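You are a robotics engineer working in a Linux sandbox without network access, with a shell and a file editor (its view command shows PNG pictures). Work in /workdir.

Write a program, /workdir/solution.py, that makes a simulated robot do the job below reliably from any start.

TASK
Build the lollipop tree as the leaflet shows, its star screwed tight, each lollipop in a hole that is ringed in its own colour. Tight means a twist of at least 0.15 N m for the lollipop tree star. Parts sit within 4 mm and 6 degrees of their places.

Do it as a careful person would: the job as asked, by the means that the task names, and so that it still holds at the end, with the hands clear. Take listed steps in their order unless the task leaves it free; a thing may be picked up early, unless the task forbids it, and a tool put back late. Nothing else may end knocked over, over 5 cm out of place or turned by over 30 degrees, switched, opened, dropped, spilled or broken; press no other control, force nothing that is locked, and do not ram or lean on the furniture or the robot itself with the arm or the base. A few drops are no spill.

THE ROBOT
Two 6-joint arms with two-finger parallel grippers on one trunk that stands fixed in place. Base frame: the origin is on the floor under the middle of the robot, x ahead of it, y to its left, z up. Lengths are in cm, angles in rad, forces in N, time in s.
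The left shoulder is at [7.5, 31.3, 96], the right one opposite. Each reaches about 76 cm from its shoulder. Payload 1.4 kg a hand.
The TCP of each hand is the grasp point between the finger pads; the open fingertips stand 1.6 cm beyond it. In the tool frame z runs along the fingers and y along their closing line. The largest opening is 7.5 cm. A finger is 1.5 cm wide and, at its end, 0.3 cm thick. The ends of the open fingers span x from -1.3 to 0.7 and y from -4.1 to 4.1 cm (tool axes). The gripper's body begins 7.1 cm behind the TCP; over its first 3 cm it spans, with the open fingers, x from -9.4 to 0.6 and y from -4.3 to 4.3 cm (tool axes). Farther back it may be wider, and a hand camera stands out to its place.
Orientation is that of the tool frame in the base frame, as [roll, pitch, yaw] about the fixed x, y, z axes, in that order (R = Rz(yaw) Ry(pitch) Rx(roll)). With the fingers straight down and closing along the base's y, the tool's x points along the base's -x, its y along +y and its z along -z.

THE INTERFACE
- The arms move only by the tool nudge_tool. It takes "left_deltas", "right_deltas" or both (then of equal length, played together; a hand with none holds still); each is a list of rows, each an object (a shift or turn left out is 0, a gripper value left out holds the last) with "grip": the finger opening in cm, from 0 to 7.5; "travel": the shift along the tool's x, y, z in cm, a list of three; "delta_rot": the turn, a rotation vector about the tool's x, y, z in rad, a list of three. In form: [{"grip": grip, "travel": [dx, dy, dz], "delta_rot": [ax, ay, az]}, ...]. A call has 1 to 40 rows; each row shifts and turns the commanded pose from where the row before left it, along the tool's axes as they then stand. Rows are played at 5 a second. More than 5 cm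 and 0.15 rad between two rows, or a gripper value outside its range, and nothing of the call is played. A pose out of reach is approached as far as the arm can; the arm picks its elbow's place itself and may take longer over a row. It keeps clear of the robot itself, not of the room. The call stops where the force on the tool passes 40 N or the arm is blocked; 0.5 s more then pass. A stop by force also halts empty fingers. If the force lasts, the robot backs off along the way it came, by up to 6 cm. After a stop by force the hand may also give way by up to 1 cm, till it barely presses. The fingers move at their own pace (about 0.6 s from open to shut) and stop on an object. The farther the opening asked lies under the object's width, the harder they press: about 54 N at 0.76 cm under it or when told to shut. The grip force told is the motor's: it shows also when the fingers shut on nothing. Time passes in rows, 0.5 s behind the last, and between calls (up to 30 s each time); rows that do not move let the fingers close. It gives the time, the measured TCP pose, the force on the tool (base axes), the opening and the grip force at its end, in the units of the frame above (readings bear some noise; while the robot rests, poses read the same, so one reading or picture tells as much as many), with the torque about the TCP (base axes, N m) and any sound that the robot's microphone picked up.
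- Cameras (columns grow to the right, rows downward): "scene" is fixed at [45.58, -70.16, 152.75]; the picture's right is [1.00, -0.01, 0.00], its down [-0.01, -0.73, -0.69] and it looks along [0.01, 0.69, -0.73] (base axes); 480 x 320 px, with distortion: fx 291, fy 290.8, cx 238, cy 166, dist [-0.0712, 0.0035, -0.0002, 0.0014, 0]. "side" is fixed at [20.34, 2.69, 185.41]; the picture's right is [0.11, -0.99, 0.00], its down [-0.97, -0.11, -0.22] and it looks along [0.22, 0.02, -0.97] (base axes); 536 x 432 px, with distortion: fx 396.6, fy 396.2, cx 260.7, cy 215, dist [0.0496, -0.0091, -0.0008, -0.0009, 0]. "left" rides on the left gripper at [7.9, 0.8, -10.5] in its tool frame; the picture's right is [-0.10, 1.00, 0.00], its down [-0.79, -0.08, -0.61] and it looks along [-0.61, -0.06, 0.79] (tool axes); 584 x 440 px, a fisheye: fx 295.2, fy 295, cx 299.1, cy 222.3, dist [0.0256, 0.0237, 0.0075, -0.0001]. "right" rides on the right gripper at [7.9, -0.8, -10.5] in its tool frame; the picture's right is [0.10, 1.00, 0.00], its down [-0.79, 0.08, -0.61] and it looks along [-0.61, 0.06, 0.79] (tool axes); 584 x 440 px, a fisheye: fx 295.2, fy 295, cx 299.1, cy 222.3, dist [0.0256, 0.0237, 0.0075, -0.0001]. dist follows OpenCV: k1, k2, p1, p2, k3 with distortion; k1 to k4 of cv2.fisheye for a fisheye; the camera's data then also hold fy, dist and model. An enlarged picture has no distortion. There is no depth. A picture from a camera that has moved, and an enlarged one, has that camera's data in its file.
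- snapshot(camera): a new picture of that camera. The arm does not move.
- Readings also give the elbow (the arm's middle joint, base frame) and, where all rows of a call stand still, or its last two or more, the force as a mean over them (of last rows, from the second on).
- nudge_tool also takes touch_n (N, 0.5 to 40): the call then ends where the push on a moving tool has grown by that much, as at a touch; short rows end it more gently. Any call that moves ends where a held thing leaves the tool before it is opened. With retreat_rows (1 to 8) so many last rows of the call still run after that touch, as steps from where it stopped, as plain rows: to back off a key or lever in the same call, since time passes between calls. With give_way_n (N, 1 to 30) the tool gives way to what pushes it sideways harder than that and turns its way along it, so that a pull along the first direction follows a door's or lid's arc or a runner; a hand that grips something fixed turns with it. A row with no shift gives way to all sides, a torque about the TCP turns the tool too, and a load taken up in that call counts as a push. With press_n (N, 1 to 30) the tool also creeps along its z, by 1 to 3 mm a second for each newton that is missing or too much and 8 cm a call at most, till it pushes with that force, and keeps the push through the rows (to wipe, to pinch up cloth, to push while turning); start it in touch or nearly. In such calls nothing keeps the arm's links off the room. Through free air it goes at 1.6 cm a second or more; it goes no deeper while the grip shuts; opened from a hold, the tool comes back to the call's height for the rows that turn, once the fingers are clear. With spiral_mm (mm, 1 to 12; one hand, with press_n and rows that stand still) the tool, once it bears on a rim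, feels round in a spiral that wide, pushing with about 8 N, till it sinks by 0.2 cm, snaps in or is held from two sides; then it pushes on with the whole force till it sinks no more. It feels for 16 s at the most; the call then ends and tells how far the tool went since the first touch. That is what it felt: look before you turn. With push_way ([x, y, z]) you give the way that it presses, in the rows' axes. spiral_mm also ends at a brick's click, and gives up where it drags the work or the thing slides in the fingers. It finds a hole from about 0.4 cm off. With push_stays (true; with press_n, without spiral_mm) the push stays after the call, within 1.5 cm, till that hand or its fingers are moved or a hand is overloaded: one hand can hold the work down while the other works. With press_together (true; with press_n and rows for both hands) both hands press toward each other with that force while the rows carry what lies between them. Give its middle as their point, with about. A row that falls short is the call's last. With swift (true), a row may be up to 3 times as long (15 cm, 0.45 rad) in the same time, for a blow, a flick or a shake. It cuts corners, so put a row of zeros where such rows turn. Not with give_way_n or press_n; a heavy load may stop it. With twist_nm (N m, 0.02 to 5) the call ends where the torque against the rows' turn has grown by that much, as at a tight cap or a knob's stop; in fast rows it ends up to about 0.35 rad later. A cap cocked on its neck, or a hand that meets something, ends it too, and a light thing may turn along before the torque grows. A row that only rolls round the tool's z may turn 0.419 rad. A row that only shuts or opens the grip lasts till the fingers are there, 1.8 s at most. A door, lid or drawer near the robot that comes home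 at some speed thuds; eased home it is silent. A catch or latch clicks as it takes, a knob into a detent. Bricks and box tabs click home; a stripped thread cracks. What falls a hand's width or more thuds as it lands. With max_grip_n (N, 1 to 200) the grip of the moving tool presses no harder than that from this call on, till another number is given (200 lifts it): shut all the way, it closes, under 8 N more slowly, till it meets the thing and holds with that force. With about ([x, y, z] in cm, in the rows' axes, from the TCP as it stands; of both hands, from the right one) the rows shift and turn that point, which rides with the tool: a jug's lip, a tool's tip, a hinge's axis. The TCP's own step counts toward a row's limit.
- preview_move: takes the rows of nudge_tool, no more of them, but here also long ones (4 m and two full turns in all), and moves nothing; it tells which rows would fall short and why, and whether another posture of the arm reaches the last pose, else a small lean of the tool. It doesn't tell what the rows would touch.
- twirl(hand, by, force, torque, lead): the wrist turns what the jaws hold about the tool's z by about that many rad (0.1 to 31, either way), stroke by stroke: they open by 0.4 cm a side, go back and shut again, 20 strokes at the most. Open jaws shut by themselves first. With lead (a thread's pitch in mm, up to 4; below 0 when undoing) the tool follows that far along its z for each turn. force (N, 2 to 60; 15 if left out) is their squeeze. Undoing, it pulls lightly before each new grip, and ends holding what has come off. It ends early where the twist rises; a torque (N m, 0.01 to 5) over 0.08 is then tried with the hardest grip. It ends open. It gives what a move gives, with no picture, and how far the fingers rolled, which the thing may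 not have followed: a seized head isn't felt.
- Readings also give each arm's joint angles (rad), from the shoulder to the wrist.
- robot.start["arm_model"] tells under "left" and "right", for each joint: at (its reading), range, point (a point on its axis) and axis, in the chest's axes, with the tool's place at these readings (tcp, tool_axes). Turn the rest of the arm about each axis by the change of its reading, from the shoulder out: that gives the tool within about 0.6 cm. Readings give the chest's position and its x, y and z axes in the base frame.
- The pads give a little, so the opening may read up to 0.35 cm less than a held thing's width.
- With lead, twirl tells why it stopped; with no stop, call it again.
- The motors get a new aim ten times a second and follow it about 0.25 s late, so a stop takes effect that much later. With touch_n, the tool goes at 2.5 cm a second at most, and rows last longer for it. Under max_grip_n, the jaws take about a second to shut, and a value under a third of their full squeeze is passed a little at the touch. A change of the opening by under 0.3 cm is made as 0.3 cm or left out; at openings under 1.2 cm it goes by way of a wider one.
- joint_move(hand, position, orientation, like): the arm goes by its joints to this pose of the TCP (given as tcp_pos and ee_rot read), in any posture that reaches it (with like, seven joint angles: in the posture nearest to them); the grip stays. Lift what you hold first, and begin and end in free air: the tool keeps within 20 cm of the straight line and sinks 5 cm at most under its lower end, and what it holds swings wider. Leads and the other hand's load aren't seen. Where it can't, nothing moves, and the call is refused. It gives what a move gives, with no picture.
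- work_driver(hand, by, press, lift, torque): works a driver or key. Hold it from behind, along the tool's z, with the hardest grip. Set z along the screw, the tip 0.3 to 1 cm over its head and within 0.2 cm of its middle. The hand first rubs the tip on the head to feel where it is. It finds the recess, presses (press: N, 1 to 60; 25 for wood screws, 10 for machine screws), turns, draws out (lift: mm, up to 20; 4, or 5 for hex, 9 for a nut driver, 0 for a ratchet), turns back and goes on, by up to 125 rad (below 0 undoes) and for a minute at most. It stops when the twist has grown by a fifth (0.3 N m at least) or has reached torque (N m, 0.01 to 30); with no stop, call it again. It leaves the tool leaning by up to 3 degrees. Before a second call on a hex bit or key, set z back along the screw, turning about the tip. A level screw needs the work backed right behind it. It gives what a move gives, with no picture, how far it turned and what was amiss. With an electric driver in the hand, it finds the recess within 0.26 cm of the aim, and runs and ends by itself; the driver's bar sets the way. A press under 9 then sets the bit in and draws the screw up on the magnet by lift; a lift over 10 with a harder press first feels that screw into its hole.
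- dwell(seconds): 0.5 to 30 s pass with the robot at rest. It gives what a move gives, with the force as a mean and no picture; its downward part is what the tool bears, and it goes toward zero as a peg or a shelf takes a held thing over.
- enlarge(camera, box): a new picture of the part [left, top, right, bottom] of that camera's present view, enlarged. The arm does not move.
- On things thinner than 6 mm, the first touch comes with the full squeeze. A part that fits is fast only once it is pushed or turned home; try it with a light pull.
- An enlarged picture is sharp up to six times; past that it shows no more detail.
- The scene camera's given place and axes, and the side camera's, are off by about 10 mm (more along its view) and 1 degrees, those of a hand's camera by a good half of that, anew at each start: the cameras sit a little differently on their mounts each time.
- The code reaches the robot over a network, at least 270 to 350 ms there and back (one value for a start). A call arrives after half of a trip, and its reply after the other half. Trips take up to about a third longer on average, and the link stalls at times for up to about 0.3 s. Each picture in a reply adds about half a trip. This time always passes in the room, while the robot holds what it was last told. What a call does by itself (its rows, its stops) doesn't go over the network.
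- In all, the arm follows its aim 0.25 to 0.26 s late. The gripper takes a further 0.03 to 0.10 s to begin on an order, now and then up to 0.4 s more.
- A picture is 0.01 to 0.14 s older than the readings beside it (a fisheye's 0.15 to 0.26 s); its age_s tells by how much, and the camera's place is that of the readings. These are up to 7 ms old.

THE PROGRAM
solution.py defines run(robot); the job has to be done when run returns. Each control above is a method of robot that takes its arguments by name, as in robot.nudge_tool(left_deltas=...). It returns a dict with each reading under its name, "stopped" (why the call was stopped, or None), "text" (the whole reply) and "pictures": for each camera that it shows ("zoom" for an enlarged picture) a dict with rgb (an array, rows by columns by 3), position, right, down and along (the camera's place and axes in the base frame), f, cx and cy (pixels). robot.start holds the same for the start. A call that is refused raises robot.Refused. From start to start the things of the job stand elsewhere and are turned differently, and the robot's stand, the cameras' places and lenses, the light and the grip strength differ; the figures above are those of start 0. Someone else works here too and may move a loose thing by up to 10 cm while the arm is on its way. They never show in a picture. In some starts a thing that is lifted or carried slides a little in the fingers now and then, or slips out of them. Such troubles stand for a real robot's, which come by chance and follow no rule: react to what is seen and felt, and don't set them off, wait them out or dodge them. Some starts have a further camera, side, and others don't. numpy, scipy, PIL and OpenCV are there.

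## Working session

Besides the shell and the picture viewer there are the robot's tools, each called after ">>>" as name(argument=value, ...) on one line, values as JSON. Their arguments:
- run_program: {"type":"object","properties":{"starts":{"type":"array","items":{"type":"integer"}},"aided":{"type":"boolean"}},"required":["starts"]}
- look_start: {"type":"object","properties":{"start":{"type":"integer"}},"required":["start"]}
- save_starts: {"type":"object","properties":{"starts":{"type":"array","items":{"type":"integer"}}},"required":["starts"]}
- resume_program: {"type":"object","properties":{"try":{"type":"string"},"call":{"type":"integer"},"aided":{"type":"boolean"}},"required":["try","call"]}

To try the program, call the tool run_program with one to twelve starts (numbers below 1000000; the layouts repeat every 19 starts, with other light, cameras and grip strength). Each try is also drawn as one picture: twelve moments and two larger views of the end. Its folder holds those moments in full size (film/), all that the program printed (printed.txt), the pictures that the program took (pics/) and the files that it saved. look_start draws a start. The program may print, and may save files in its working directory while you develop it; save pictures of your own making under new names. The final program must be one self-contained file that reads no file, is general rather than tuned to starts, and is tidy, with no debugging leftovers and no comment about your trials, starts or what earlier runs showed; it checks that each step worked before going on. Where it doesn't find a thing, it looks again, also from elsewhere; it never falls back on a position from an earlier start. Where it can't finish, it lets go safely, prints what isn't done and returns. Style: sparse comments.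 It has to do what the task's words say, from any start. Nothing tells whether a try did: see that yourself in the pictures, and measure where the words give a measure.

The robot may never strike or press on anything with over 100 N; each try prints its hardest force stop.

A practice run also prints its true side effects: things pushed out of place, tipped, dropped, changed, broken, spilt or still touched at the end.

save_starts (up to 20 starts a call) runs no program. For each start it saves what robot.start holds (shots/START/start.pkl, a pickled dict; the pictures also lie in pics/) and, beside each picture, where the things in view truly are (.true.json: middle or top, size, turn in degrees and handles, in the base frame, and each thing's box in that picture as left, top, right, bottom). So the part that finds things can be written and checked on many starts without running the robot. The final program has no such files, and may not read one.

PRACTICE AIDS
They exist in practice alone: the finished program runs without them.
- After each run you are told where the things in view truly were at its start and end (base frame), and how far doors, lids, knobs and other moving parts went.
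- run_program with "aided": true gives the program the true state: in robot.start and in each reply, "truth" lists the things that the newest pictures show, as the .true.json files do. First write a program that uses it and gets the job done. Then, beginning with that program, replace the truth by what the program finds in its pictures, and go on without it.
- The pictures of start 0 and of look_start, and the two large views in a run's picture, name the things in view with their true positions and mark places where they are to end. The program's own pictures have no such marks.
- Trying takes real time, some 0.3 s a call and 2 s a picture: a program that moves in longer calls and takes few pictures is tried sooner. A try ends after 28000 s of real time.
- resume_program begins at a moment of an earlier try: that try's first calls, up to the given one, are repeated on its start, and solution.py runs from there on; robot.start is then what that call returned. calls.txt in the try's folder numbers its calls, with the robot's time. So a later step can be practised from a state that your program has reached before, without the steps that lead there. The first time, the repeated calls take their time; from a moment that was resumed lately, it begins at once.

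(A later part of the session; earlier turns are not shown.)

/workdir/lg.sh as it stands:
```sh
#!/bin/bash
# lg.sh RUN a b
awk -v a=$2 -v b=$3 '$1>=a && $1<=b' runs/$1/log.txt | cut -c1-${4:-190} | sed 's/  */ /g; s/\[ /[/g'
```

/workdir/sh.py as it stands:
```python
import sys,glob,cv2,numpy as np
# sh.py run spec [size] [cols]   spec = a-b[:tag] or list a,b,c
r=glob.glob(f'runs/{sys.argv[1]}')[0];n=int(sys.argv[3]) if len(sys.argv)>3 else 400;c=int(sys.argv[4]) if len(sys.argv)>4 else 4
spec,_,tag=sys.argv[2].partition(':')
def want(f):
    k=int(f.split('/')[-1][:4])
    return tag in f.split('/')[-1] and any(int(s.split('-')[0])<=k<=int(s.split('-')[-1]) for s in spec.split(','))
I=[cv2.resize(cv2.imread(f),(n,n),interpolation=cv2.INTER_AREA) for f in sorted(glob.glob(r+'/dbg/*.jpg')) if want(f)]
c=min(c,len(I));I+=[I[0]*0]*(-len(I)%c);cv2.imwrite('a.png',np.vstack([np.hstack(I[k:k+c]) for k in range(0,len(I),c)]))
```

>>> run_program(starts=[0,7,13,15], aided=true)

```text
start 0: the program ran to its end; ended at 1149 s after 708 calls; force stops 0; side effects: none; picture: runs/056_start0/film.png
truly, at the start (base frame, cm): lollipop tree trunk middle [42.8, 32.2, 76.4], turned 150.0 degrees; lollipop tree upper tier middle [34.3, 33.2, 76.4], turned 86.0 degrees; lollipop tree bead middle [38.0, -16.0, 76.2], turned -90.0 degrees; red ball lollipop middle [63.5, 37.2, 74.9], turned -156.0 degrees; orange ball lollipop middle [56.6, -22.4, 79.3], turned -90.0 degrees; green ball lollipop middle [49.4, -28.6, 79.3], turned -90.0 degrees; blue ball lollipop middle [59.6, 40.2, 76.2], turned -177.0 degrees; purple ball lollipop middle [50.2, -39.2, 76.2], turned -132.0 degrees; red ball lollipop middle [62.1, 28.8, 75.4], turned -58.0 degrees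; orange ball lollipop middle [37.2, 43.0, 76.2], turned 106.0 degrees; green ball lollipop middle [43.1, -38.3, 76.2], turned -127.0 degrees; blue ball lollipop middle [53.5, 26.2, 76.2], turned -160.0 degrees; purple ball lollipop middle [44.5, 45.8, 76.2], turned 45.0 degrees; pink ball lollipop middle [49.6, -16.5, 79.3], turned -90.0 degrees; pink ball lollipop middle [54.8, 44.8, 75.3], turned 132.0 degrees; pink ball lollipop middle [56.4, -16.4, 79.3], turned -90.0 degrees
truly, at the end (base frame, cm): lollipop tree trunk middle [48.5, 2.0, 83.6], turned -180.0 degrees; lollipop tree upper tier middle [48.5, 2.0, 86.5], turned 0.0 degrees; lollipop tree bead middle [48.6, 1.9, 89.4], turned -71.0 degrees; red ball lollipop middle [63.5, 37.2, 74.9], turned -156.0 degrees; orange ball lollipop middle [56.6, -22.4, 79.3], turned -90.0 degrees; green ball lollipop middle [49.4, -28.6, 79.3], turned -90.0 degrees; blue ball lollipop middle [59.6, 40.2, 76.2], turned -177.0 degrees; purple ball lollipop middle [50.2, -39.2, 76.2], turned -132.0 degrees; red ball lollipop middle [62.1, 28.8, 75.4], turned -58.0 degrees; orange ball lollipop middle [37.2, 43.0, 76.2], turned 106.0 degrees; green ball lollipop middle [43.1, -38.3, 76.2], turned -127.0 degrees; blue ball lollipop middle [53.5, 26.2, 76.2], turned -160.0 degrees; purple ball lollipop middle [44.5, 45.8, 76.2], turned 45.0 degrees; pink ball lollipop middle [49.6, -16.4, 79.3], turned -90.0 degrees; pink ball lollipop middle [54.8, 44.8, 75.3], turned 132.0 degrees; pink ball lollipop middle [56.4, -16.4, 79.3], turned -90.0 degrees
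Not done: trunk (missing), tier (missing), star (missing), red (missing), purple (missing), orange (missing), blue (missing), green (missing), green (missing), blue (missing), orange (missing), purple (missing), red (missing), pink (missing), pink (missing), pink (missing), pink (missing), star (not tight)

start 7: the program ran to its end; ended at 2092 s after 1242 calls; force stops 0; side effects: wk lolly is still touched; picture: runs/056_start7/film.png
truly, at the start (base frame, cm): lollipop tree trunk middle [33.5, 26.5, 82.9], turned 147.0 degrees; lollipop tree upper tier middle [32.4, 39.0, 76.4], turned -105.0 degrees; lollipop tree bead middle [38.0, -11.0, 76.2], turned -90.0 degrees; red ball lollipop middle [51.6, 38.4, 76.2], turned -145.0 degrees; orange ball lollipop middle [56.6, -17.4, 79.3], turned -90.0 degrees; green ball lollipop middle [51.9, -32.8, 76.2], turned -132.0 degrees; blue ball lollipop middle [61.7, 25.8, 76.2], turned -55.0 degrees; purple ball lollipop middle [56.6, -23.4, 79.3], turned -90.0 degrees; red ball lollipop middle [56.4, 25.6, 79.3], turned -90.0 degrees; orange ball lollipop middle [56.0, 50.4, 76.2], turned 45.0 degrees; green ball lollipop middle [56.6, -29.4, 79.3], turned -90.0 degrees; blue ball lollipop middle [52.3, 31.4, 76.2], turned -178.0 degrees; purple ball lollipop middle [51.1, 43.1, 76.2], turned 30.0 degrees; pink ball lollipop middle [45.1, -35.2, 75.3], turned 47.0 degrees; pink ball lollipop middle [47.1, 32.4, 76.2], turned -8.0 degrees; pink ball lollipop middle [56.4, -11.4, 79.3], turned -90.0 degrees
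truly, at the end (base frame, cm): lollipop tree trunk middle [47.8, 6.9, 83.6], turned 175.0 degrees; lollipop tree upper tier middle [47.8, 6.9, 86.5], turned -95.0 degrees; lollipop tree bead middle [47.9, 6.9, 89.4], turned -57.0 degrees; red ball lollipop middle [38.8, 7.5, 80.0], turned -55.0 degrees; orange ball lollipop middle [54.7, 1.7, 80.0], turned -93.0 degrees; green ball lollipop middle [50.3, -1.2, 80.0], turned -37.0 degrees; blue ball lollipop middle [44.5, -0.9, 80.0], turned -28.0 degrees; purple ball lollipop middle [55.0, 11.9, 80.0], turned 6.0 degrees; red ball lollipop middle [56.3, 6.8, 80.0], turned -166.0 degrees; orange ball lollipop middle [40.8, 12.6, 80.0], turned -176.0 degrees; green ball lollipop middle [45.2, 15.7, 80.0], turned 172.0 degrees; blue ball lollipop middle [26.8, 37.5, 103.6], turned -59.0 degrees; purple ball lollipop middle [40.2, 2.5, 80.0], turned 5.0 degrees; pink ball lollipop middle [44.9, -35.4, 75.3], turned 49.0 degrees; pink ball lollipop middle [46.9, 32.2, 76.2], turned -9.0 degrees; pink ball lollipop middle [55.7, -11.6, 79.3], turned -91.0 degrees
Not done: red (askew), orange (askew), blue (missing), green (askew), green (askew), blue (askew), pink (missing), pink (missing), pink (missing), pink (missing)

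start 13: the program ran to its end; ended at 2836 s after 1668 calls; force stops 0; side effects: none; picture: runs/056_start13/film.png
truly, at the start (base frame, cm): lollipop tree trunk middle [30.5, 21.8, 82.9], turned 173.0 degrees; lollipop tree upper tier middle [33.8, 37.7, 76.4], turned 11.0 degrees; lollipop tree bead middle [38.0, -16.0, 76.2], turned -90.0 degrees; red ball lollipop middle [50.6, 35.2, 76.2], turned -148.0 degrees; orange ball lollipop middle [56.6, -22.4, 79.3], turned -90.0 degrees; green ball lollipop middle [35.7, -36.4, 76.2], turned -155.0 degrees; blue ball lollipop middle [44.4, 24.0, 76.2], turned 163.0 degrees; purple ball lollipop middle [54.6, -40.1, 76.2], turned 76.0 degrees; red ball lollipop middle [65.7, 22.3, 75.3], turned 0.0 degrees; orange ball lollipop middle [43.7, 31.6, 76.2], turned 167.0 degrees; green ball lollipop middle [59.7, -38.2, 75.3], turned 67.0 degrees; blue ball lollipop middle [56.6, 26.4, 79.3], turned -90.0 degrees; purple ball lollipop middle [55.7, 47.4, 75.3], turned -122.0 degrees; pink ball lollipop middle [49.6, -16.5, 79.3], turned -90.0 degrees; pink ball lollipop middle [37.8, 26.5, 76.2], turned 107.0 degrees; pink ball lollipop middle [56.4, -16.4, 79.3], turned -90.0 degrees
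truly, at the end (base frame, cm): lollipop tree trunk middle [48.2, 1.9, 83.6], turned 176.0 degrees; lollipop tree upper tier middle [48.1, 1.9, 86.5], turned -94.0 degrees; lollipop tree bead middle [48.2, 2.0, 89.4], turned -54.0 degrees; red ball lollipop middle [39.0, 2.0, 80.0], turned 56.0 degrees; orange ball lollipop middle [55.5, -3.6, 80.0], turned -47.0 degrees; green ball lollipop middle [50.8, -6.8, 80.0], turned -166.0 degrees; blue ball lollipop middle [45.1, -6.3, 80.0], turned -109.0 degrees; purple ball lollipop middle [55.1, 7.3, 80.0], turned 58.0 degrees; red ball lollipop middle [56.9, 1.4, 80.0], turned 157.0 degrees; orange ball lollipop middle [40.8, 7.4, 80.0], turned -56.0 degrees; green ball lollipop middle [45.3, 10.6, 80.0], turned -17.0 degrees; blue ball lollipop middle [51.1, 10.6, 80.0], turned -131.0 degrees; purple ball lollipop middle [40.8, -3.5, 80.0], turned -44.0 degrees; pink ball lollipop middle [51.6, 4.7, 89.7], turned -93.0 degrees; pink ball lollipop middle [44.6, -1.2, 89.7], turned 19.0 degrees; pink ball lollipop middle [51.0, -1.5, 89.7], turned -82.0 degrees
The lollipop tree is built.

start 15: the program ran to its end; ended at 5390 s after 3439 calls; force stops 0; side effects: wk lolly on the floor; wk lolly on the floor; picture: runs/056_start15/film.png
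truly, at the start (base frame, cm): lollipop tree trunk middle [46.5, 29.1, 76.3], turned -179.0 degrees; lollipop tree upper tier middle [37.5, 33.0, 76.4], turned -90.0 degrees; lollipop tree bead middle [38.0, -16.0, 76.2], turned -90.0 degrees; red ball lollipop middle [50.9, 41.6, 76.2], turned 3.0 degrees; orange ball lollipop middle [56.6, -22.4, 79.3], turned -90.0 degrees; green ball lollipop middle [46.4, -39.9, 76.2], turned -163.0 degrees; blue ball lollipop middle [69.1, 21.2, 75.3], turned 0.0 degrees; purple ball lollipop middle [56.6, -28.4, 79.3], turned -90.0 degrees; red ball lollipop middle [28.0, 22.4, 76.2], turned 156.0 degrees; orange ball lollipop middle [45.5, 44.1, 75.3], turned 172.0 degrees; green ball lollipop middle [57.7, -40.5, 76.2], turned 141.0 degrees; blue ball lollipop middle [56.6, 26.4, 79.3], turned -90.0 degrees; purple ball lollipop middle [39.1, 43.5, 76.2], turned -104.0 degrees; pink ball lollipop middle [49.6, -16.5, 79.3], turned -90.0 degrees; pink ball lollipop middle [51.9, 31.5, 76.2], turned 15.0 degrees; pink ball lollipop middle [56.4, -16.4, 79.3], turned -90.0 degrees
truly, at the end (base frame, cm): lollipop tree trunk middle [46.4, 0.7, 83.6], turned -21.0 degrees; lollipop tree upper tier middle [46.5, 0.7, 86.5], turned -113.0 degrees; lollipop tree bead middle [46.4, 0.7, 89.4], turned 14.0 degrees; red ball lollipop middle [40.4, 18.6, 77.2], turned 23.0 degrees; orange ball lollipop middle [53.9, 6.0, 80.0], turned 55.0 degrees; green ball lollipop middle [54.8, 0.4, 80.0], turned -116.0 degrees; blue ball lollipop middle [63.5, -6.1, 77.1], turned -15.0 degrees; purple ball lollipop middle [39.2, -12.0, 75.8], turned 162.0 degrees; red ball lollipop middle [49.2, 8.9, 80.0], turned 47.0 degrees; orange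 ball lollipop middle [53.2, 24.0, 78.4], turned -92.0 degrees; green ball lollipop middle [45.5, -1.2, 78.5], turned 48.0 degrees; blue ball lollipop middle [38.4, 0.3, 77.9], turned -134.0 degrees; purple ball lollipop middle [28.9, 12.6, 75.4], turned 165.0 degrees; pink ball lollipop middle [53.4, -15.1, 76.9], turned 67.0 degrees; pink ball lollipop middle [-47.0, -18.9, 1.3], turned 48.0 degrees; pink ball lollipop middle [-13.4, -92.7, 1.3], turned 176.0 degrees
Not done: red (missing), purple (missing), orange (missing), blue (missing), green (missing), green (missing), blue (missing), orange (missing), purple (missing), red (missing), pink (missing), pink (missing), pink (missing), pink (missing)
```

```bash
cd /workdir; for s in 0 7 13; do echo == $s; grep -E "TROUBLE|ROUND|END|GONE|OPEN|FILLED|   base|   stop|Error" runs/056_start$s/log.txt | sed 's/  */ /g' | cut -c1-170 | head -60; done
```

```text
== 0
187 FILLED trunk [0. 0. 0.] 300.8
212 FILLED tier [ 0. 0. 10.75] 343.1
235 FILLED bead [ 0. 0. 14.35] 376.6
257 TROUBLE Shifted('the tree is not where it was') 
273 base [0.02 0.02 0.1 ] [-0.67 0.01 0.02] 21
278 TROUBLE Shifted('the tree is not where it was') 
294 base [-0.08 0.05 -0.01] [ 1.12 -0.04 0.13] 22
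299 TROUBLE Shifted('the tree is not where it was') 
315 base [-0.02 0.07 0.05] [-0.38 0.13 0.14] 22
322 TROUBLE Shifted('the tree is not where it was') 
338 base [ 0.04 -0.12 -0.2 ] [ 0.05 0.03 -0.38] 21
345 TROUBLE Shifted('the tree is not where it was') 
361 base [0.03 0.02 0.2 ] [-0.1 -0.37 0.14] 21
375 TROUBLE Shifted('the tree is not where it was') 
391 base [ 0.02 -0.01 -0.04] [-0.16 -0.01 0.23] 23
396 OPEN star [ 0. 0. 14.35] 660.5
412 base [ 0.01 0.02 -0.05] [ 0.11 -0.03 -0.25] 25
438 GONE trunk [0. 0. 0.]
502 OPEN trunk [0. 0. 0.] 823.5
518 base [ 0.03 -0.04 -0.01] [ 0.15 -0.02 -0.08] 23
586 OPEN trunk [0. 0. 0.] 947.2
602 base [-0.05 0.01 -0.07] [-0.1 0. 0.26] 22
628 GONE tier [ 0. 0. 10.75]
680 OPEN trunk [0. 0. 0.] 1095.2
696 base [-0.02 0.02 0.2 ] [ 0.07 0.15 -0.15] 23
708 END 1149.1 [('lol', 0), ('lol', 0), ('lol', 0), ('red', 81), ('ora', 2), ('gre', 2), ('blu', 90), ('pur', 90), ('red', 74), ('ora', 90), ('gre', 90), ('blu', 90), ('p
== 7
139 TROUBLE Trouble('the trunk has turned in the hand') 
156 TROUBLE Lost('the trunk got lost') 
218 FILLED trunk [0. 0. 0.] 340.1
246 FILLED tier [ 0. 0. 10.75] 382.8
275 FILLED bead [ 0. 0. 14.35] 422.1
301 FILLED star [ 0. 0. 14.35] 464.9
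510 stop right stopped in row 3 (right hand): the torque grew by the amount asked; the commanded pose is now the measured one [47.62 6.87 95.3 ] [1.8 3.5 1.2] 1.15
531 base [-0.18 -0.01 0.01] [-0.12 -0.3 -3.49] 23
570 FILLED red [8.8 0. 0. ] 914.5
574 TROUBLE Lost('the purple lollipop got lost') 
605 TROUBLE Lost('the purple lollipop got lost') 
637 TROUBLE hand-over missed
676 FILLED purple [7.12 5.17 0. ] 1078.5
706 FILLED orange [ 7.12 -5.17 0. ] 1120.4
706 OPEN blue [2.72 8.37 0. ] 1120.4
741 TROUBLE Lost('the green lollipop got lost') 
862 FILLED green [ 2.72 -8.37 0. ] 1346.3
921 FILLED green [-2.72 8.37 0. ] 1436.0
970 FILLED blue [-2.72 -8.37 0. ] 1510.8
1029 FILLED orange [-7.12 5.17 0. ] 1609.5
1076 FILLED purple [-7.12 -5.17 0. ] 1682.8
1151 FILLED red [-8.8 0. 0. ] 1799.5
1162 TROUBLE Trouble('there is no room for the blue lollipop') 
1162 TROUBLE Trouble('there is no room for the blue lollipop') 
1162 TROUBLE Trouble('there is no room for the blue lollipop') 
1162 TROUBLE Trouble('there is no room for the blue lollipop') 
1162 TROUBLE Trouble('there is no room for the blue lollipop') 
1162 TROUBLE Trouble('there is no room for the blue lollipop') 
1162 TROUBLE Trouble('there is no room for the blue lollipop') 
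1162 TROUBLE Trouble('there is no room for the blue lollipop') 
1162 TROUBLE Trouble('there is no room for the blue lollipop') 
1162 OPEN blue [2.72 8.37 0. ] 1818.4
1162 TROUBLE Trouble('there is no room for the blue lollipop') 
1162 TROUBLE Trouble('there is no room for the blue lollipop') 
1162 TROUBLE Trouble('there is no room for the blue lollipop') 
1162 TROUBLE Trouble('there is no room for the blue lollipop') 
1162 TROUBLE Trouble('there is no room for the blue lollipop') 
1162 TROUBLE Trouble('there is no room for the blue lollipop') 
1162 TROUBLE Trouble('there is no room for the blue lollipop') 
1162 TROUBLE Trouble('there is no room for the blue lollipop') 
1162 TROUBLE Trouble('there is no room for the blue lollipop') 
1162 OPEN pink [3.25 3.25 9.6 ] 1818.4
1162 TROUBLE Trouble('there is no room for the blue lollipop') 
1162 TROUBLE Trouble('there is no room for the blue lollipop') 
1162 TROUBLE Trouble('there is no room for the blue lollipop') 
1162 TROUBLE Trouble('there is no room for the blue lollipop') 
1162 TROUBLE Trouble('there is no room for the blue lollipop') 
1162 TROUBLE Trouble('there is no room for the blue lollipop') 
1162 TROUBLE Trouble('there is no room for the blue lollipop') 
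1162 TROUBLE Trouble('there is no room for the blue lollipop') 
1162 TROUBLE Trouble('there is no room for the blue lollipop') 
1162 OPEN pink [ 3.25 -3.25 9.6 ] 1818.4
1162 TROUBLE Trouble('there is no room for the blue lollipop') 
1162 TROUBLE Trouble('there is no room for the blue lollipop') 
1162 TROUBLE Trouble('there is no room for the blue lollipop') 
1162 TROUBLE Trouble('there is no room for the blue lollipop') 
1162 TROUBLE Trouble('there is no room for the blue lollipop') 
1162 TROUBLE Trouble('there is no room for the blue lollipop') 
1162 TROUBLE Trouble('there is no room for the blue lollipop') 
1162 TROUBLE Trouble('there is no room for the blue lollipop') 
== 13
155 FILLED trunk [0. 0. 0.] 248.0
181 FILLED tier [ 0. 0. 10.75] 293.5
206 FILLED bead [ 0. 0. 14.35] 331.4
232 FILLED star [ 0. 0. 14.35] 374.8
457 base [ 0.05 0. -0.04] [0.35 0.28 0.34] 23
571 FILLED red [8.8 0. 0. ] 951.6
640 FILLED purple [7.12 5.17 0. ] 1067.5
685 FILLED orange [ 7.12 -5.17 0. ] 1131.0
713 FILLED blue [2.72 8.37 0. ] 1173.0
748 FILLED green [ 2.72 -8.37 0. ] 1227.9
748 OPEN green [-2.72 8.37 0. ] 1227.9
803 FILLED blue [-2.72 -8.37 0. ] 1321.7
849 FILLED orange [-7.12 5.17 0. ] 1400.8
869 TROUBLE hand-over missed
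905 FILLED purple [-7.12 -5.17 0. ] 1500.0
936 FILLED red [-8.8 0. 0. ] 1551.8
942 TROUBLE Lost('the green lollipop got lost') 
958 TROUBLE Lost('the green lollipop got lost') 
974 TROUBLE Lost('the green lollipop got lost') 
1004 TROUBLE Lost('the green lollipop got lost') 
1062 FILLED green [-2.72 8.37 0. ] 1759.2
1098 FILLED pink [3.25 3.25 9.6 ] 1822.8
1127 FILLED pink [ 3.25 -3.25 9.6 ] 1865.3
1158 FILLED pink [-3.25 3.25 9.6 ] 1915.8
1255 FILLED pink [-3.25 -3.25 9.6 ] 2071.5
1281 ROUND 7 True ['purple', 'blue', 'purple', 'pink', 'pink', 'pink', 'pink'] 2131.2
1519 ROUND 6 True ['green'] 2512.9
1563 ROUND 5 True ['blue', 'orange'] 2605.7
1625 ROUND 4 True ['orange'] 2730.5
1666 ROUND 3 True [] 2828.5
1668 END 2835.8 [('lol', 0), ('lol', 0), ('lol', 0), ('red', 5), ('ora', 5), ('gre', 5), ('blu', 5), ('pur', 6), ('red', 6), ('ora', 6), ('gre', 5), ('blu', 6), ('pur', 5
```

```bash
cd /workdir && for s in 15; do echo == $s; grep -E "TROUBLE|ROUND|END|GONE|OPEN|FILLED|   base|   stop|Error|SOUND" runs/056_start$s/log.txt | sed 's/  */ /g' | cut -c1-150 | head -70; done
```

```text
== 15
170 FILLED trunk [0. 0. 0.] 280.1
199 FILLED tier [ 0. 0. 10.75] 327.4
267 FILLED bead [ 0. 0. 14.35] 421.2
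297 FILLED star [ 0. 0. 14.35] 471.0
504 stop right stopped in row 3 (right hand): the torque grew by the amount asked; the commanded pose is now the measured one [47.51 2.53 95.47] [2.2 
526 base [-0.13 -0.1 0.02] [ 0.21 -0.06 -2.39] 25
532 TROUBLE Lost('the red lollipop got lost') 
576 FILLED red [8.8 0. 0. ] 959.2
648 FILLED purple [7.12 5.17 0. ] 1075.9
681 FILLED orange [ 7.12 -5.17 0. ] 1125.8
707 FILLED blue [2.72 8.37 0. ] 1164.6
836 FILLED green [ 2.72 -8.37 0. ] 1379.4
885 FILLED green [-2.72 8.37 0. ] 1455.9
930 FILLED blue [-2.72 -8.37 0. ] 1526.2
997 FILLED orange [-7.12 5.17 0. ] 1641.3
1023 FILLED purple [-7.12 -5.17 0. ] 1681.8
1044 TROUBLE hand-over missed
1078 FILLED red [-8.8 0. 0. ] 1773.6
1109 FILLED pink [3.25 3.25 9.6 ] 1821.2
1138 FILLED pink [ 3.25 -3.25 9.6 ] 1863.3
1185 FILLED pink [-3.25 3.25 9.6 ] 1939.0
1185 OPEN pink [-3.25 -3.25 9.6 ] 1939.0
1234 FILLED pink [-3.25 -3.25 9.6 ] 2020.7
1266 ROUND 7 True ['purple', 'orange', 'blue', 'green', 'green', 'blue', 'orange', 'purple', 'pink', 'pink', 'pink', 'pink'] 2078.8
1610 ROUND 6 True ['red', 'pink'] 2596.0
1610 TROUBLE Trouble('the red lollipop cannot be pushed') 
1633 TROUBLE Trouble('the red lollipop cannot be pushed') 
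1700 TROUBLE Trouble('the red lollipop was missed') 
1700 TROUBLE Trouble('the red lollipop cannot be pushed') 
1760 TROUBLE Trouble('the red lollipop was missed') 
1760 TROUBLE Trouble('the red lollipop cannot be pushed') 
1818 TROUBLE Trouble('the red lollipop was missed') 
1818 TROUBLE Trouble('the red lollipop cannot be pushed') 
1880 TROUBLE Trouble('the red lollipop was missed') 
1886 TROUBLE Trouble('the pink lollipop cannot be pushed') 
1916 GONE red [8.8 0. 0. ]
1916 GONE purple [7.12 5.17 0. ]
1916 GONE orange [ 7.12 -5.17 0. ]
1916 GONE blue [2.72 8.37 0. ]
1916 GONE green [ 2.72 -8.37 0. ]
1916 GONE green [-2.72 8.37 0. ]
1916 GONE blue [-2.72 -8.37 0. ]
1916 GONE orange [-7.12 5.17 0. ]
1916 GONE purple [-7.12 -5.17 0. ]
1916 GONE red [-8.8 0. 0. ]
1942 GONE pink [ 3.25 -3.25 9.6 ]
1942 GONE pink [-3.25 3.25 9.6 ]
1942 GONE pink [-3.25 -3.25 9.6 ]
1996 TROUBLE Lost('the red lollipop got lost') 
2061 TROUBLE Shifted('the tree is not where it was') 
2063 stop right astray [ 28.99 -37.51 106.84] [-0.2 0.2 -2.1] 2.53
2079 base [ 3.73 1.45 -0.1 ] [ 0.05 -0.18 -3.87] 15
2107 TROUBLE hand-over missed
2115 TROUBLE hand-over missed
2123 TROUBLE hand-over missed
2123 TROUBLE Lost('the red lollipop got lost') 
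2148 TROUBLE Lost('the red lollipop got lost') 
2272 TROUBLE Trouble('the red lollipop does not go in') 
2357 TROUBLE Shifted('the tree is not where it was') 
2373 base [ 0.06 -0.02 0.03] [ 0.03 -0.01 -0.28] 13
2378 OPEN red [8.8 0. 0. ] 3812.3
2442 FILLED green [-2.72 8.37 0. ] 3902.3
2504 FILLED blue [-2.72 -8.37 0. ] 3989.7
2566 FILLED orange [-7.12 5.17 0. ] 4074.6
2628 FILLED purple [-7.12 -5.17 0. ] 4157.0
2715 FILLED red [8.8 0. 0. ] 4294.9
2777 OPEN pink [ 3.25 -3.25 9.6 ] 4378.4
2827 OPEN pink [-3.25 3.25 9.6 ] 4449.8
2879 OPEN pink [-3.25 -3.25 9.6 ] 4532.8
2931 OPEN pink [ 3.25 -3.25 9.6 ] 4604.1
```

```bash
cd /workdir && export OMP_NUM_THREADS=1 OPENBLAS_NUM_THREADS=1; ./lg.sh 056_start15 1610 1765 200 | grep -v -E "evidence|trace|   tree" | head -70; python sh.py 056_start15 1612-1765 400 4
```

```text
1610 tree [0.12 0.02 0.15] [-0.24 0.13 -1.87] q 0.61
1610 ball [-0.66 -0.02 5.92] from [-0.33 -0.05 5.77] q 0.91
1610 tree [0.11 -0.19 0.11] [-0.11 0.23 -1.84] q 0.6
1610 ball [-0.62 -0.06 5.92] from [-0.19 0.09 5.81] q 0.82
1610 SEEN pink [3.25 3.25 9.6 ] [-0.64 -0.04] [-0.66 -0.02] [-0.62 -0.06] truth ([51.6, 4.6, 89.7], 6, -115.0)
1610 tree [-0.1 -0.18 0.12] [0.04 0.02 -1.87] q 0.6
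1610 ball [0.01 0.07 5.92] from [-0.16 0.35 5.8 ] q 0.89
1610 tree [-0.09 0.03 0.18] [-0.18 0.12 -1.86] q 0.61
1610 ball [-0.09 0.03 5.92] from [-0.01 0.21 5.74] q 0.89
1610 SEEN pink [3.25 -3.25 9.6 ] [-0.04 0.05] [0.01 0.07] [-0.09 0.03] truth ([51.4, -1.6, 89.7], 0, -88.0)
1610 tree [0.14 0.22 0.14] [-0.36 -0.01 -1.87] q 0.61
1610 ball [-0.16 0.2 5.92] from [-0.24 0.42 5.78] q 0.83
1610 tree [0.12 0.02 0.12] [-0.17 0.05 -1.87] q 0.6
1610 ball [-0.11 0.24 5.92] from [-0.09 0.28 5.8 ] q 0.92
1610 SEEN pink [-3.25 3.25 9.6 ] [-0.14 0.22] [-0.16 0.2 ] [-0.11 0.24] truth ([44.9, -1.0, 89.7], 1, -55.0)
1610 tree [-0.09 0.03 0.11] [-0.01 -0.15 -1.9 ] q 0.6
1610 ball [-0.22 -0.12 5.92] from [-0.24 -0.04 5.81] q 0.84
1610 tree [-0.07 0.24 0.18] [-0.29 -0.02 -1.86] q 0.61
1610 ball [-0.16 -0.14 5.92] from [-0.1 0.11 5.74] q 0.88
1610 SEEN pink [-3.25 -3.25 9.6 ] [-0.19 -0.13] [-0.22 -0.12] [-0.16 -0.14] truth ([44.9, -1.0, 89.7], 1, -55.0)
1610 ROUND 6 True ['red', 'pink'] 2596.0
1610 push [8.8 0. 0. ] from [-0.21 0.71 0. ] to [0.05 0.65 0. ] 18.3 ('right', 3.5, array([-0.06, 0.94, -0.33]), array([-0.28, -0.96, -0.1 ])) 2596.0
1610 TROUBLE Trouble('the red lollipop cannot be pushed') 
1610 pick red lollipop 33.02 left ball [56.48 2.43 83.43] axis in tool [-0.77 0. -0.64] 3.42 2596.0
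1615 spot red lollipop [0.11 -0.03 0.13] [0. 0. -0.] q 0.49
1617 spot red lollipop [-0.01 -0.01 0.02] [0. 0. -0.] q 0.53
1623 take left ball off [0.06 0.18 0.03] [-0.5 -0.25 0.4 ]
1624 width 2.51 2.62 56.0
1629 tree [0.02 0.09 0.04] [0.18 -0.36 -0.09] q 0.44
1629 ball [-0.12 0.6 5.8 ] from [-0.13 0.59 5.92] q 0.33
1630 release 1 0.8 [999.42 7.52 1000. 1001.45] closing [1. 0.06 0.01] ball [-0. 0.54 5.92] axis [-0.78 4.43]
1633 tree [0.11 0.1 0.19] [-0.47 -0.12 -0.07] q 0.51
1633 ball [-0.22 -0.57 5.79] from [-0.01 0.4 5.89] q 0.44
1633 LEAN red lollipop [-0.22 -0.57 5.79] truth ([57.0, 1.9, 80.0], 6, 20.0) 2634.3
1633 push [8.8 0. 0. ] from [-0.22 -0.57 0. ] to [0.05 -0.65 0. ] 996.0 None 2634.3
1633 TROUBLE Trouble('the red lollipop cannot be pushed') 
1633 pick red lollipop 16.84 right ball [56.43 1.14 83.42] axis in tool [-0.49 0.64 -0.59] 4.22 2634.3
1638 spot red lollipop [-0.31 0.14 0.21] [0. 0. 0.] q 0.42
1641 spot red lollipop [-0.07 0.03 0.02] [-0. -0. -0.] q 0.3
1646 take right ball off [0.05 -0.19 0.03] [-0.07 -0.33 -0.18]
1647 width 0.0 2.62 38.2
1649 pick red lollipop 17.53 left ball [56.12 1.28 83.63] axis in tool [-0.3 -0.5 -0.81] 3.42 2659.1
1655 spot red lollipop [0.38 -0.25 0.59] [0. -0. -0.] q 0.11
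1658 spot red lollipop [0. 0. -0.] [0. -0. 0.] q 0.0
1660 sidestep [-0.26 -1.22 -1.25] [-0. -0.45 -0. ]
1663 take left ball off [0.24 -0.55 -0.29] [-0.18 0.9 -0.94]
1664 width 0.0 2.62 43.3
1666 pick red lollipop 25.53 left ball [56.12 1.28 83.63] axis in tool [-0.3 -0.5 -0.81] 3.42 2684.8
1670 spot red lollipop [0.71 0.5 0.38] [-0. -0. -0.] q 0.11
1673 spot red lollipop [-0. -0. -0.] [-0. 0. 0.] q 0.02
1680 take left ball off [-0.33 -0.01 0.12] [0.58 -1.97 0.44]
1681 width 0.0 2.62 42.3
1683 pick red lollipop 33.53 left ball [56.12 1.28 83.63] axis in tool [-0.3 -0.5 -0.81] 3.42 2704.3
1687 spot red lollipop [0.66 0.44 0.36] [-0. -0. -0.] q 0.09
1690 spot red lollipop [-0. -0.01 -0. ] [-0. -0. 0.] q 0.0
1697 take left ball off [-0.42 -0.13 -0.02] [0.83 -2.8 0.69]
1698 width 0.0 2.62 42.8
1700 TROUBLE Trouble('the red lollipop was missed') 
1700 push [8.8 0. 0. ] from [-0.53 -0.44 0. ] to [0.05 -0.65 0. ] 25.61 ('right', 3.5, array([-0.06, 0.94, -0.33]), array([-0.28, -0.96, -0.1 ])) 2724.2
1700 TROUBLE Trouble('the red lollipop cannot be pushed') 
1700 pick red lollipop 17.53 left ball [56.12 1.28 83.63] axis in tool [-0.3 -0.5 -0.81] 3.42 2724.2
1704 spot red lollipop [0.63 0.4 0.35] [0. 0. 0.] q 0.09
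1707 spot red lollipop [-0.2 0.42 -0.65] [-0. 0. 0.] q 0.02
1714 take left ball off [-0.45 -0.13 0.04] [0.82 -2.79 0.59]
1715 width 0.0 2.62 43.4
1717 pick red lollipop 25.53 left ball [56.12 1.28 83.63] axis in tool [-0.3 -0.5 -0.81] 3.42 2744.8
1721 spot red lollipop [0.62 0.39 0.32] [-0. 0. 0.] q 0.07
1724 spot red lollipop [-0.2 0.42 -0.65] [-0. 0. 0.] q 0.02
1731 take left ball off [-0.46 -0.13 -0.06] [0.97 -3.24 0.3 ]
1732 width 0.0 2.62 43.2
```

View /workdir/a.png

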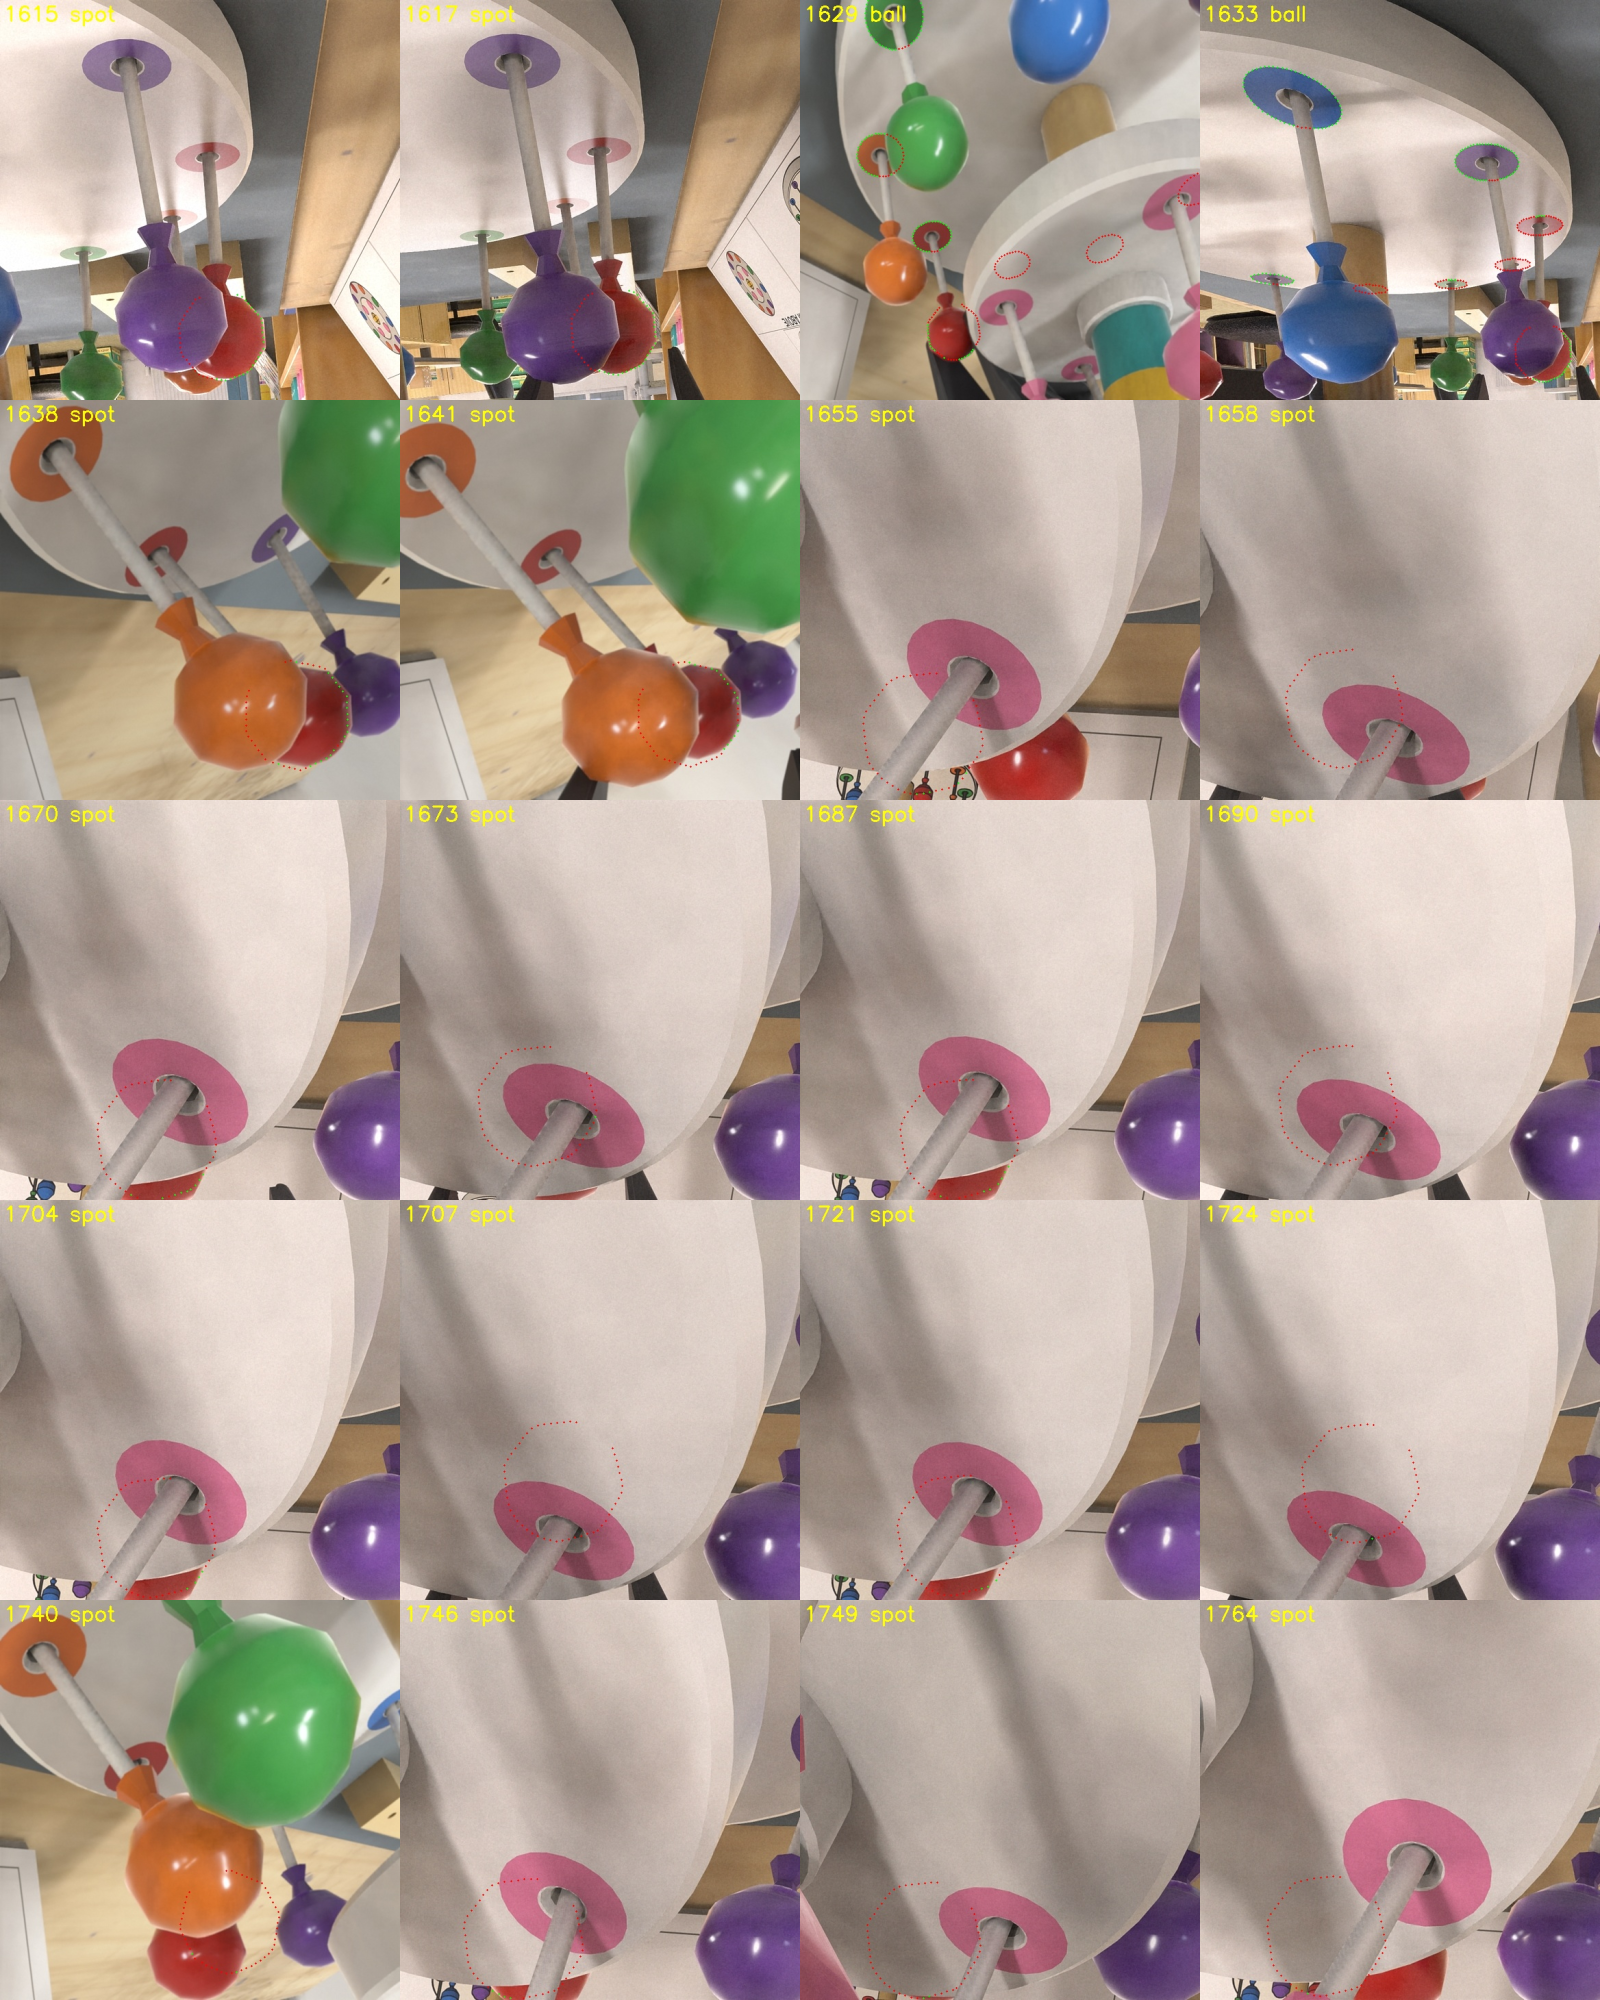

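```bash
cd /workdir && export OMP_NUM_THREADS=1 OPENBLAS_NUM_THREADS=1; ./lg.sh 056_start0 235 300 200 | grep -v -E "evidence|trace" | head -40; ./lg.sh 056_start0 396 505 200 | head; python sh.py 056_start0 240-375:tree 400 3
```

```text
235 spot bead [0.02 -0.18 -0. ] [0.02 -0.11 0. ] q 0.88
235 left [0.02 -0.18 -0. ] [-0. 0. 1.] ([48.6, 1.9, 89.4], 0, -71.0) 376.6
235 FILLED bead [0. 0. 14.35] 376.6
235 pick star 27.08 right hub [58.61 -35.86 76.88] axis in tool [-1. 0. 0.] 3.45 376.6
240 spot star [0.15 -0.1 0.05] [1.81 -0.12 0.7 ] q 0.93
242 spot star [0.01 -0. -0. ] [0.14 -0. 0.08] q 0.85
249 take right hub off [0.13 0.27 -0.18] [-0.8 0.03 -0.01]
250 width 2.7 2.65 31.1
252 hold star right [0.59 0.04 0.6 ] [-1. 0.04 0.04] moved [-0.03 0.04 -0.08] 3.21 q 0.75
252 setting 1.65 2.0 least 0.55
255 to [0. 0. 0.9] tip [-0.2 -0.1 1.26] tilt [-0.23 0.1 0.08] F [-0.1 -0.5 1.4]
256 hold star right [0.51 0.05 0.62] [-1. 0.03 -0.01] moved [-0.08 0.01 0.02] 2.83 q 0.44
256 tree [0.51 -0.77 0.09] [2.04 -0.54 0.08] q 0.14
257 TROUBLE Shifted('the tree is not where it was') 
273 base [0.02 0.02 0.1 ] [-0.67 0.01 0.02] 21
273 setting 1.65 2.0 least 0.52
276 to [0. 0. 0.9] tip [0.02 -0.04 0.82] tilt [0.33 -0.16 0.14] F [-0.3 -0.1 2.4]
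277 hold star right [0.52 0.06 0.65] [-1. 0.03 -0.04] moved [0.01 0.01 0.03] 1.73 q 0.46
277 tree [0.82 -0.56 -0.07] [-0.03 1.27 -0.06] q 0.1
278 TROUBLE Shifted('the tree is not where it was') 
294 base [-0.08 0.05 -0.01] [1.12 -0.04 0.13] 22
294 setting 1.59 2.0 least 0.58
297 to [0. 0. 0.9] tip [-0.03 -0.01 0.76] tilt [-0.2 -0.19 0.02] F [0.1 0.9 1.4]
298 hold star right [0.51 0.07 0.68] [-1. 0.02 -0.06] moved [-0.01 0. 0.02] 1.0 q 0.41
298 tree [0.81 -0.46 -0.05] [-0.35 1.23 -0. ] q 0.13
299 TROUBLE Shifted('the tree is not where it was') 
396 OPEN star [0. 0. 14.35] 660.5
412 base [0.01 0.02 -0.05] [0.11 -0.03 -0.25] 25
438 GONE trunk [0. 0. 0.]
502 OPEN trunk [0. 0. 0.] 823.5
```

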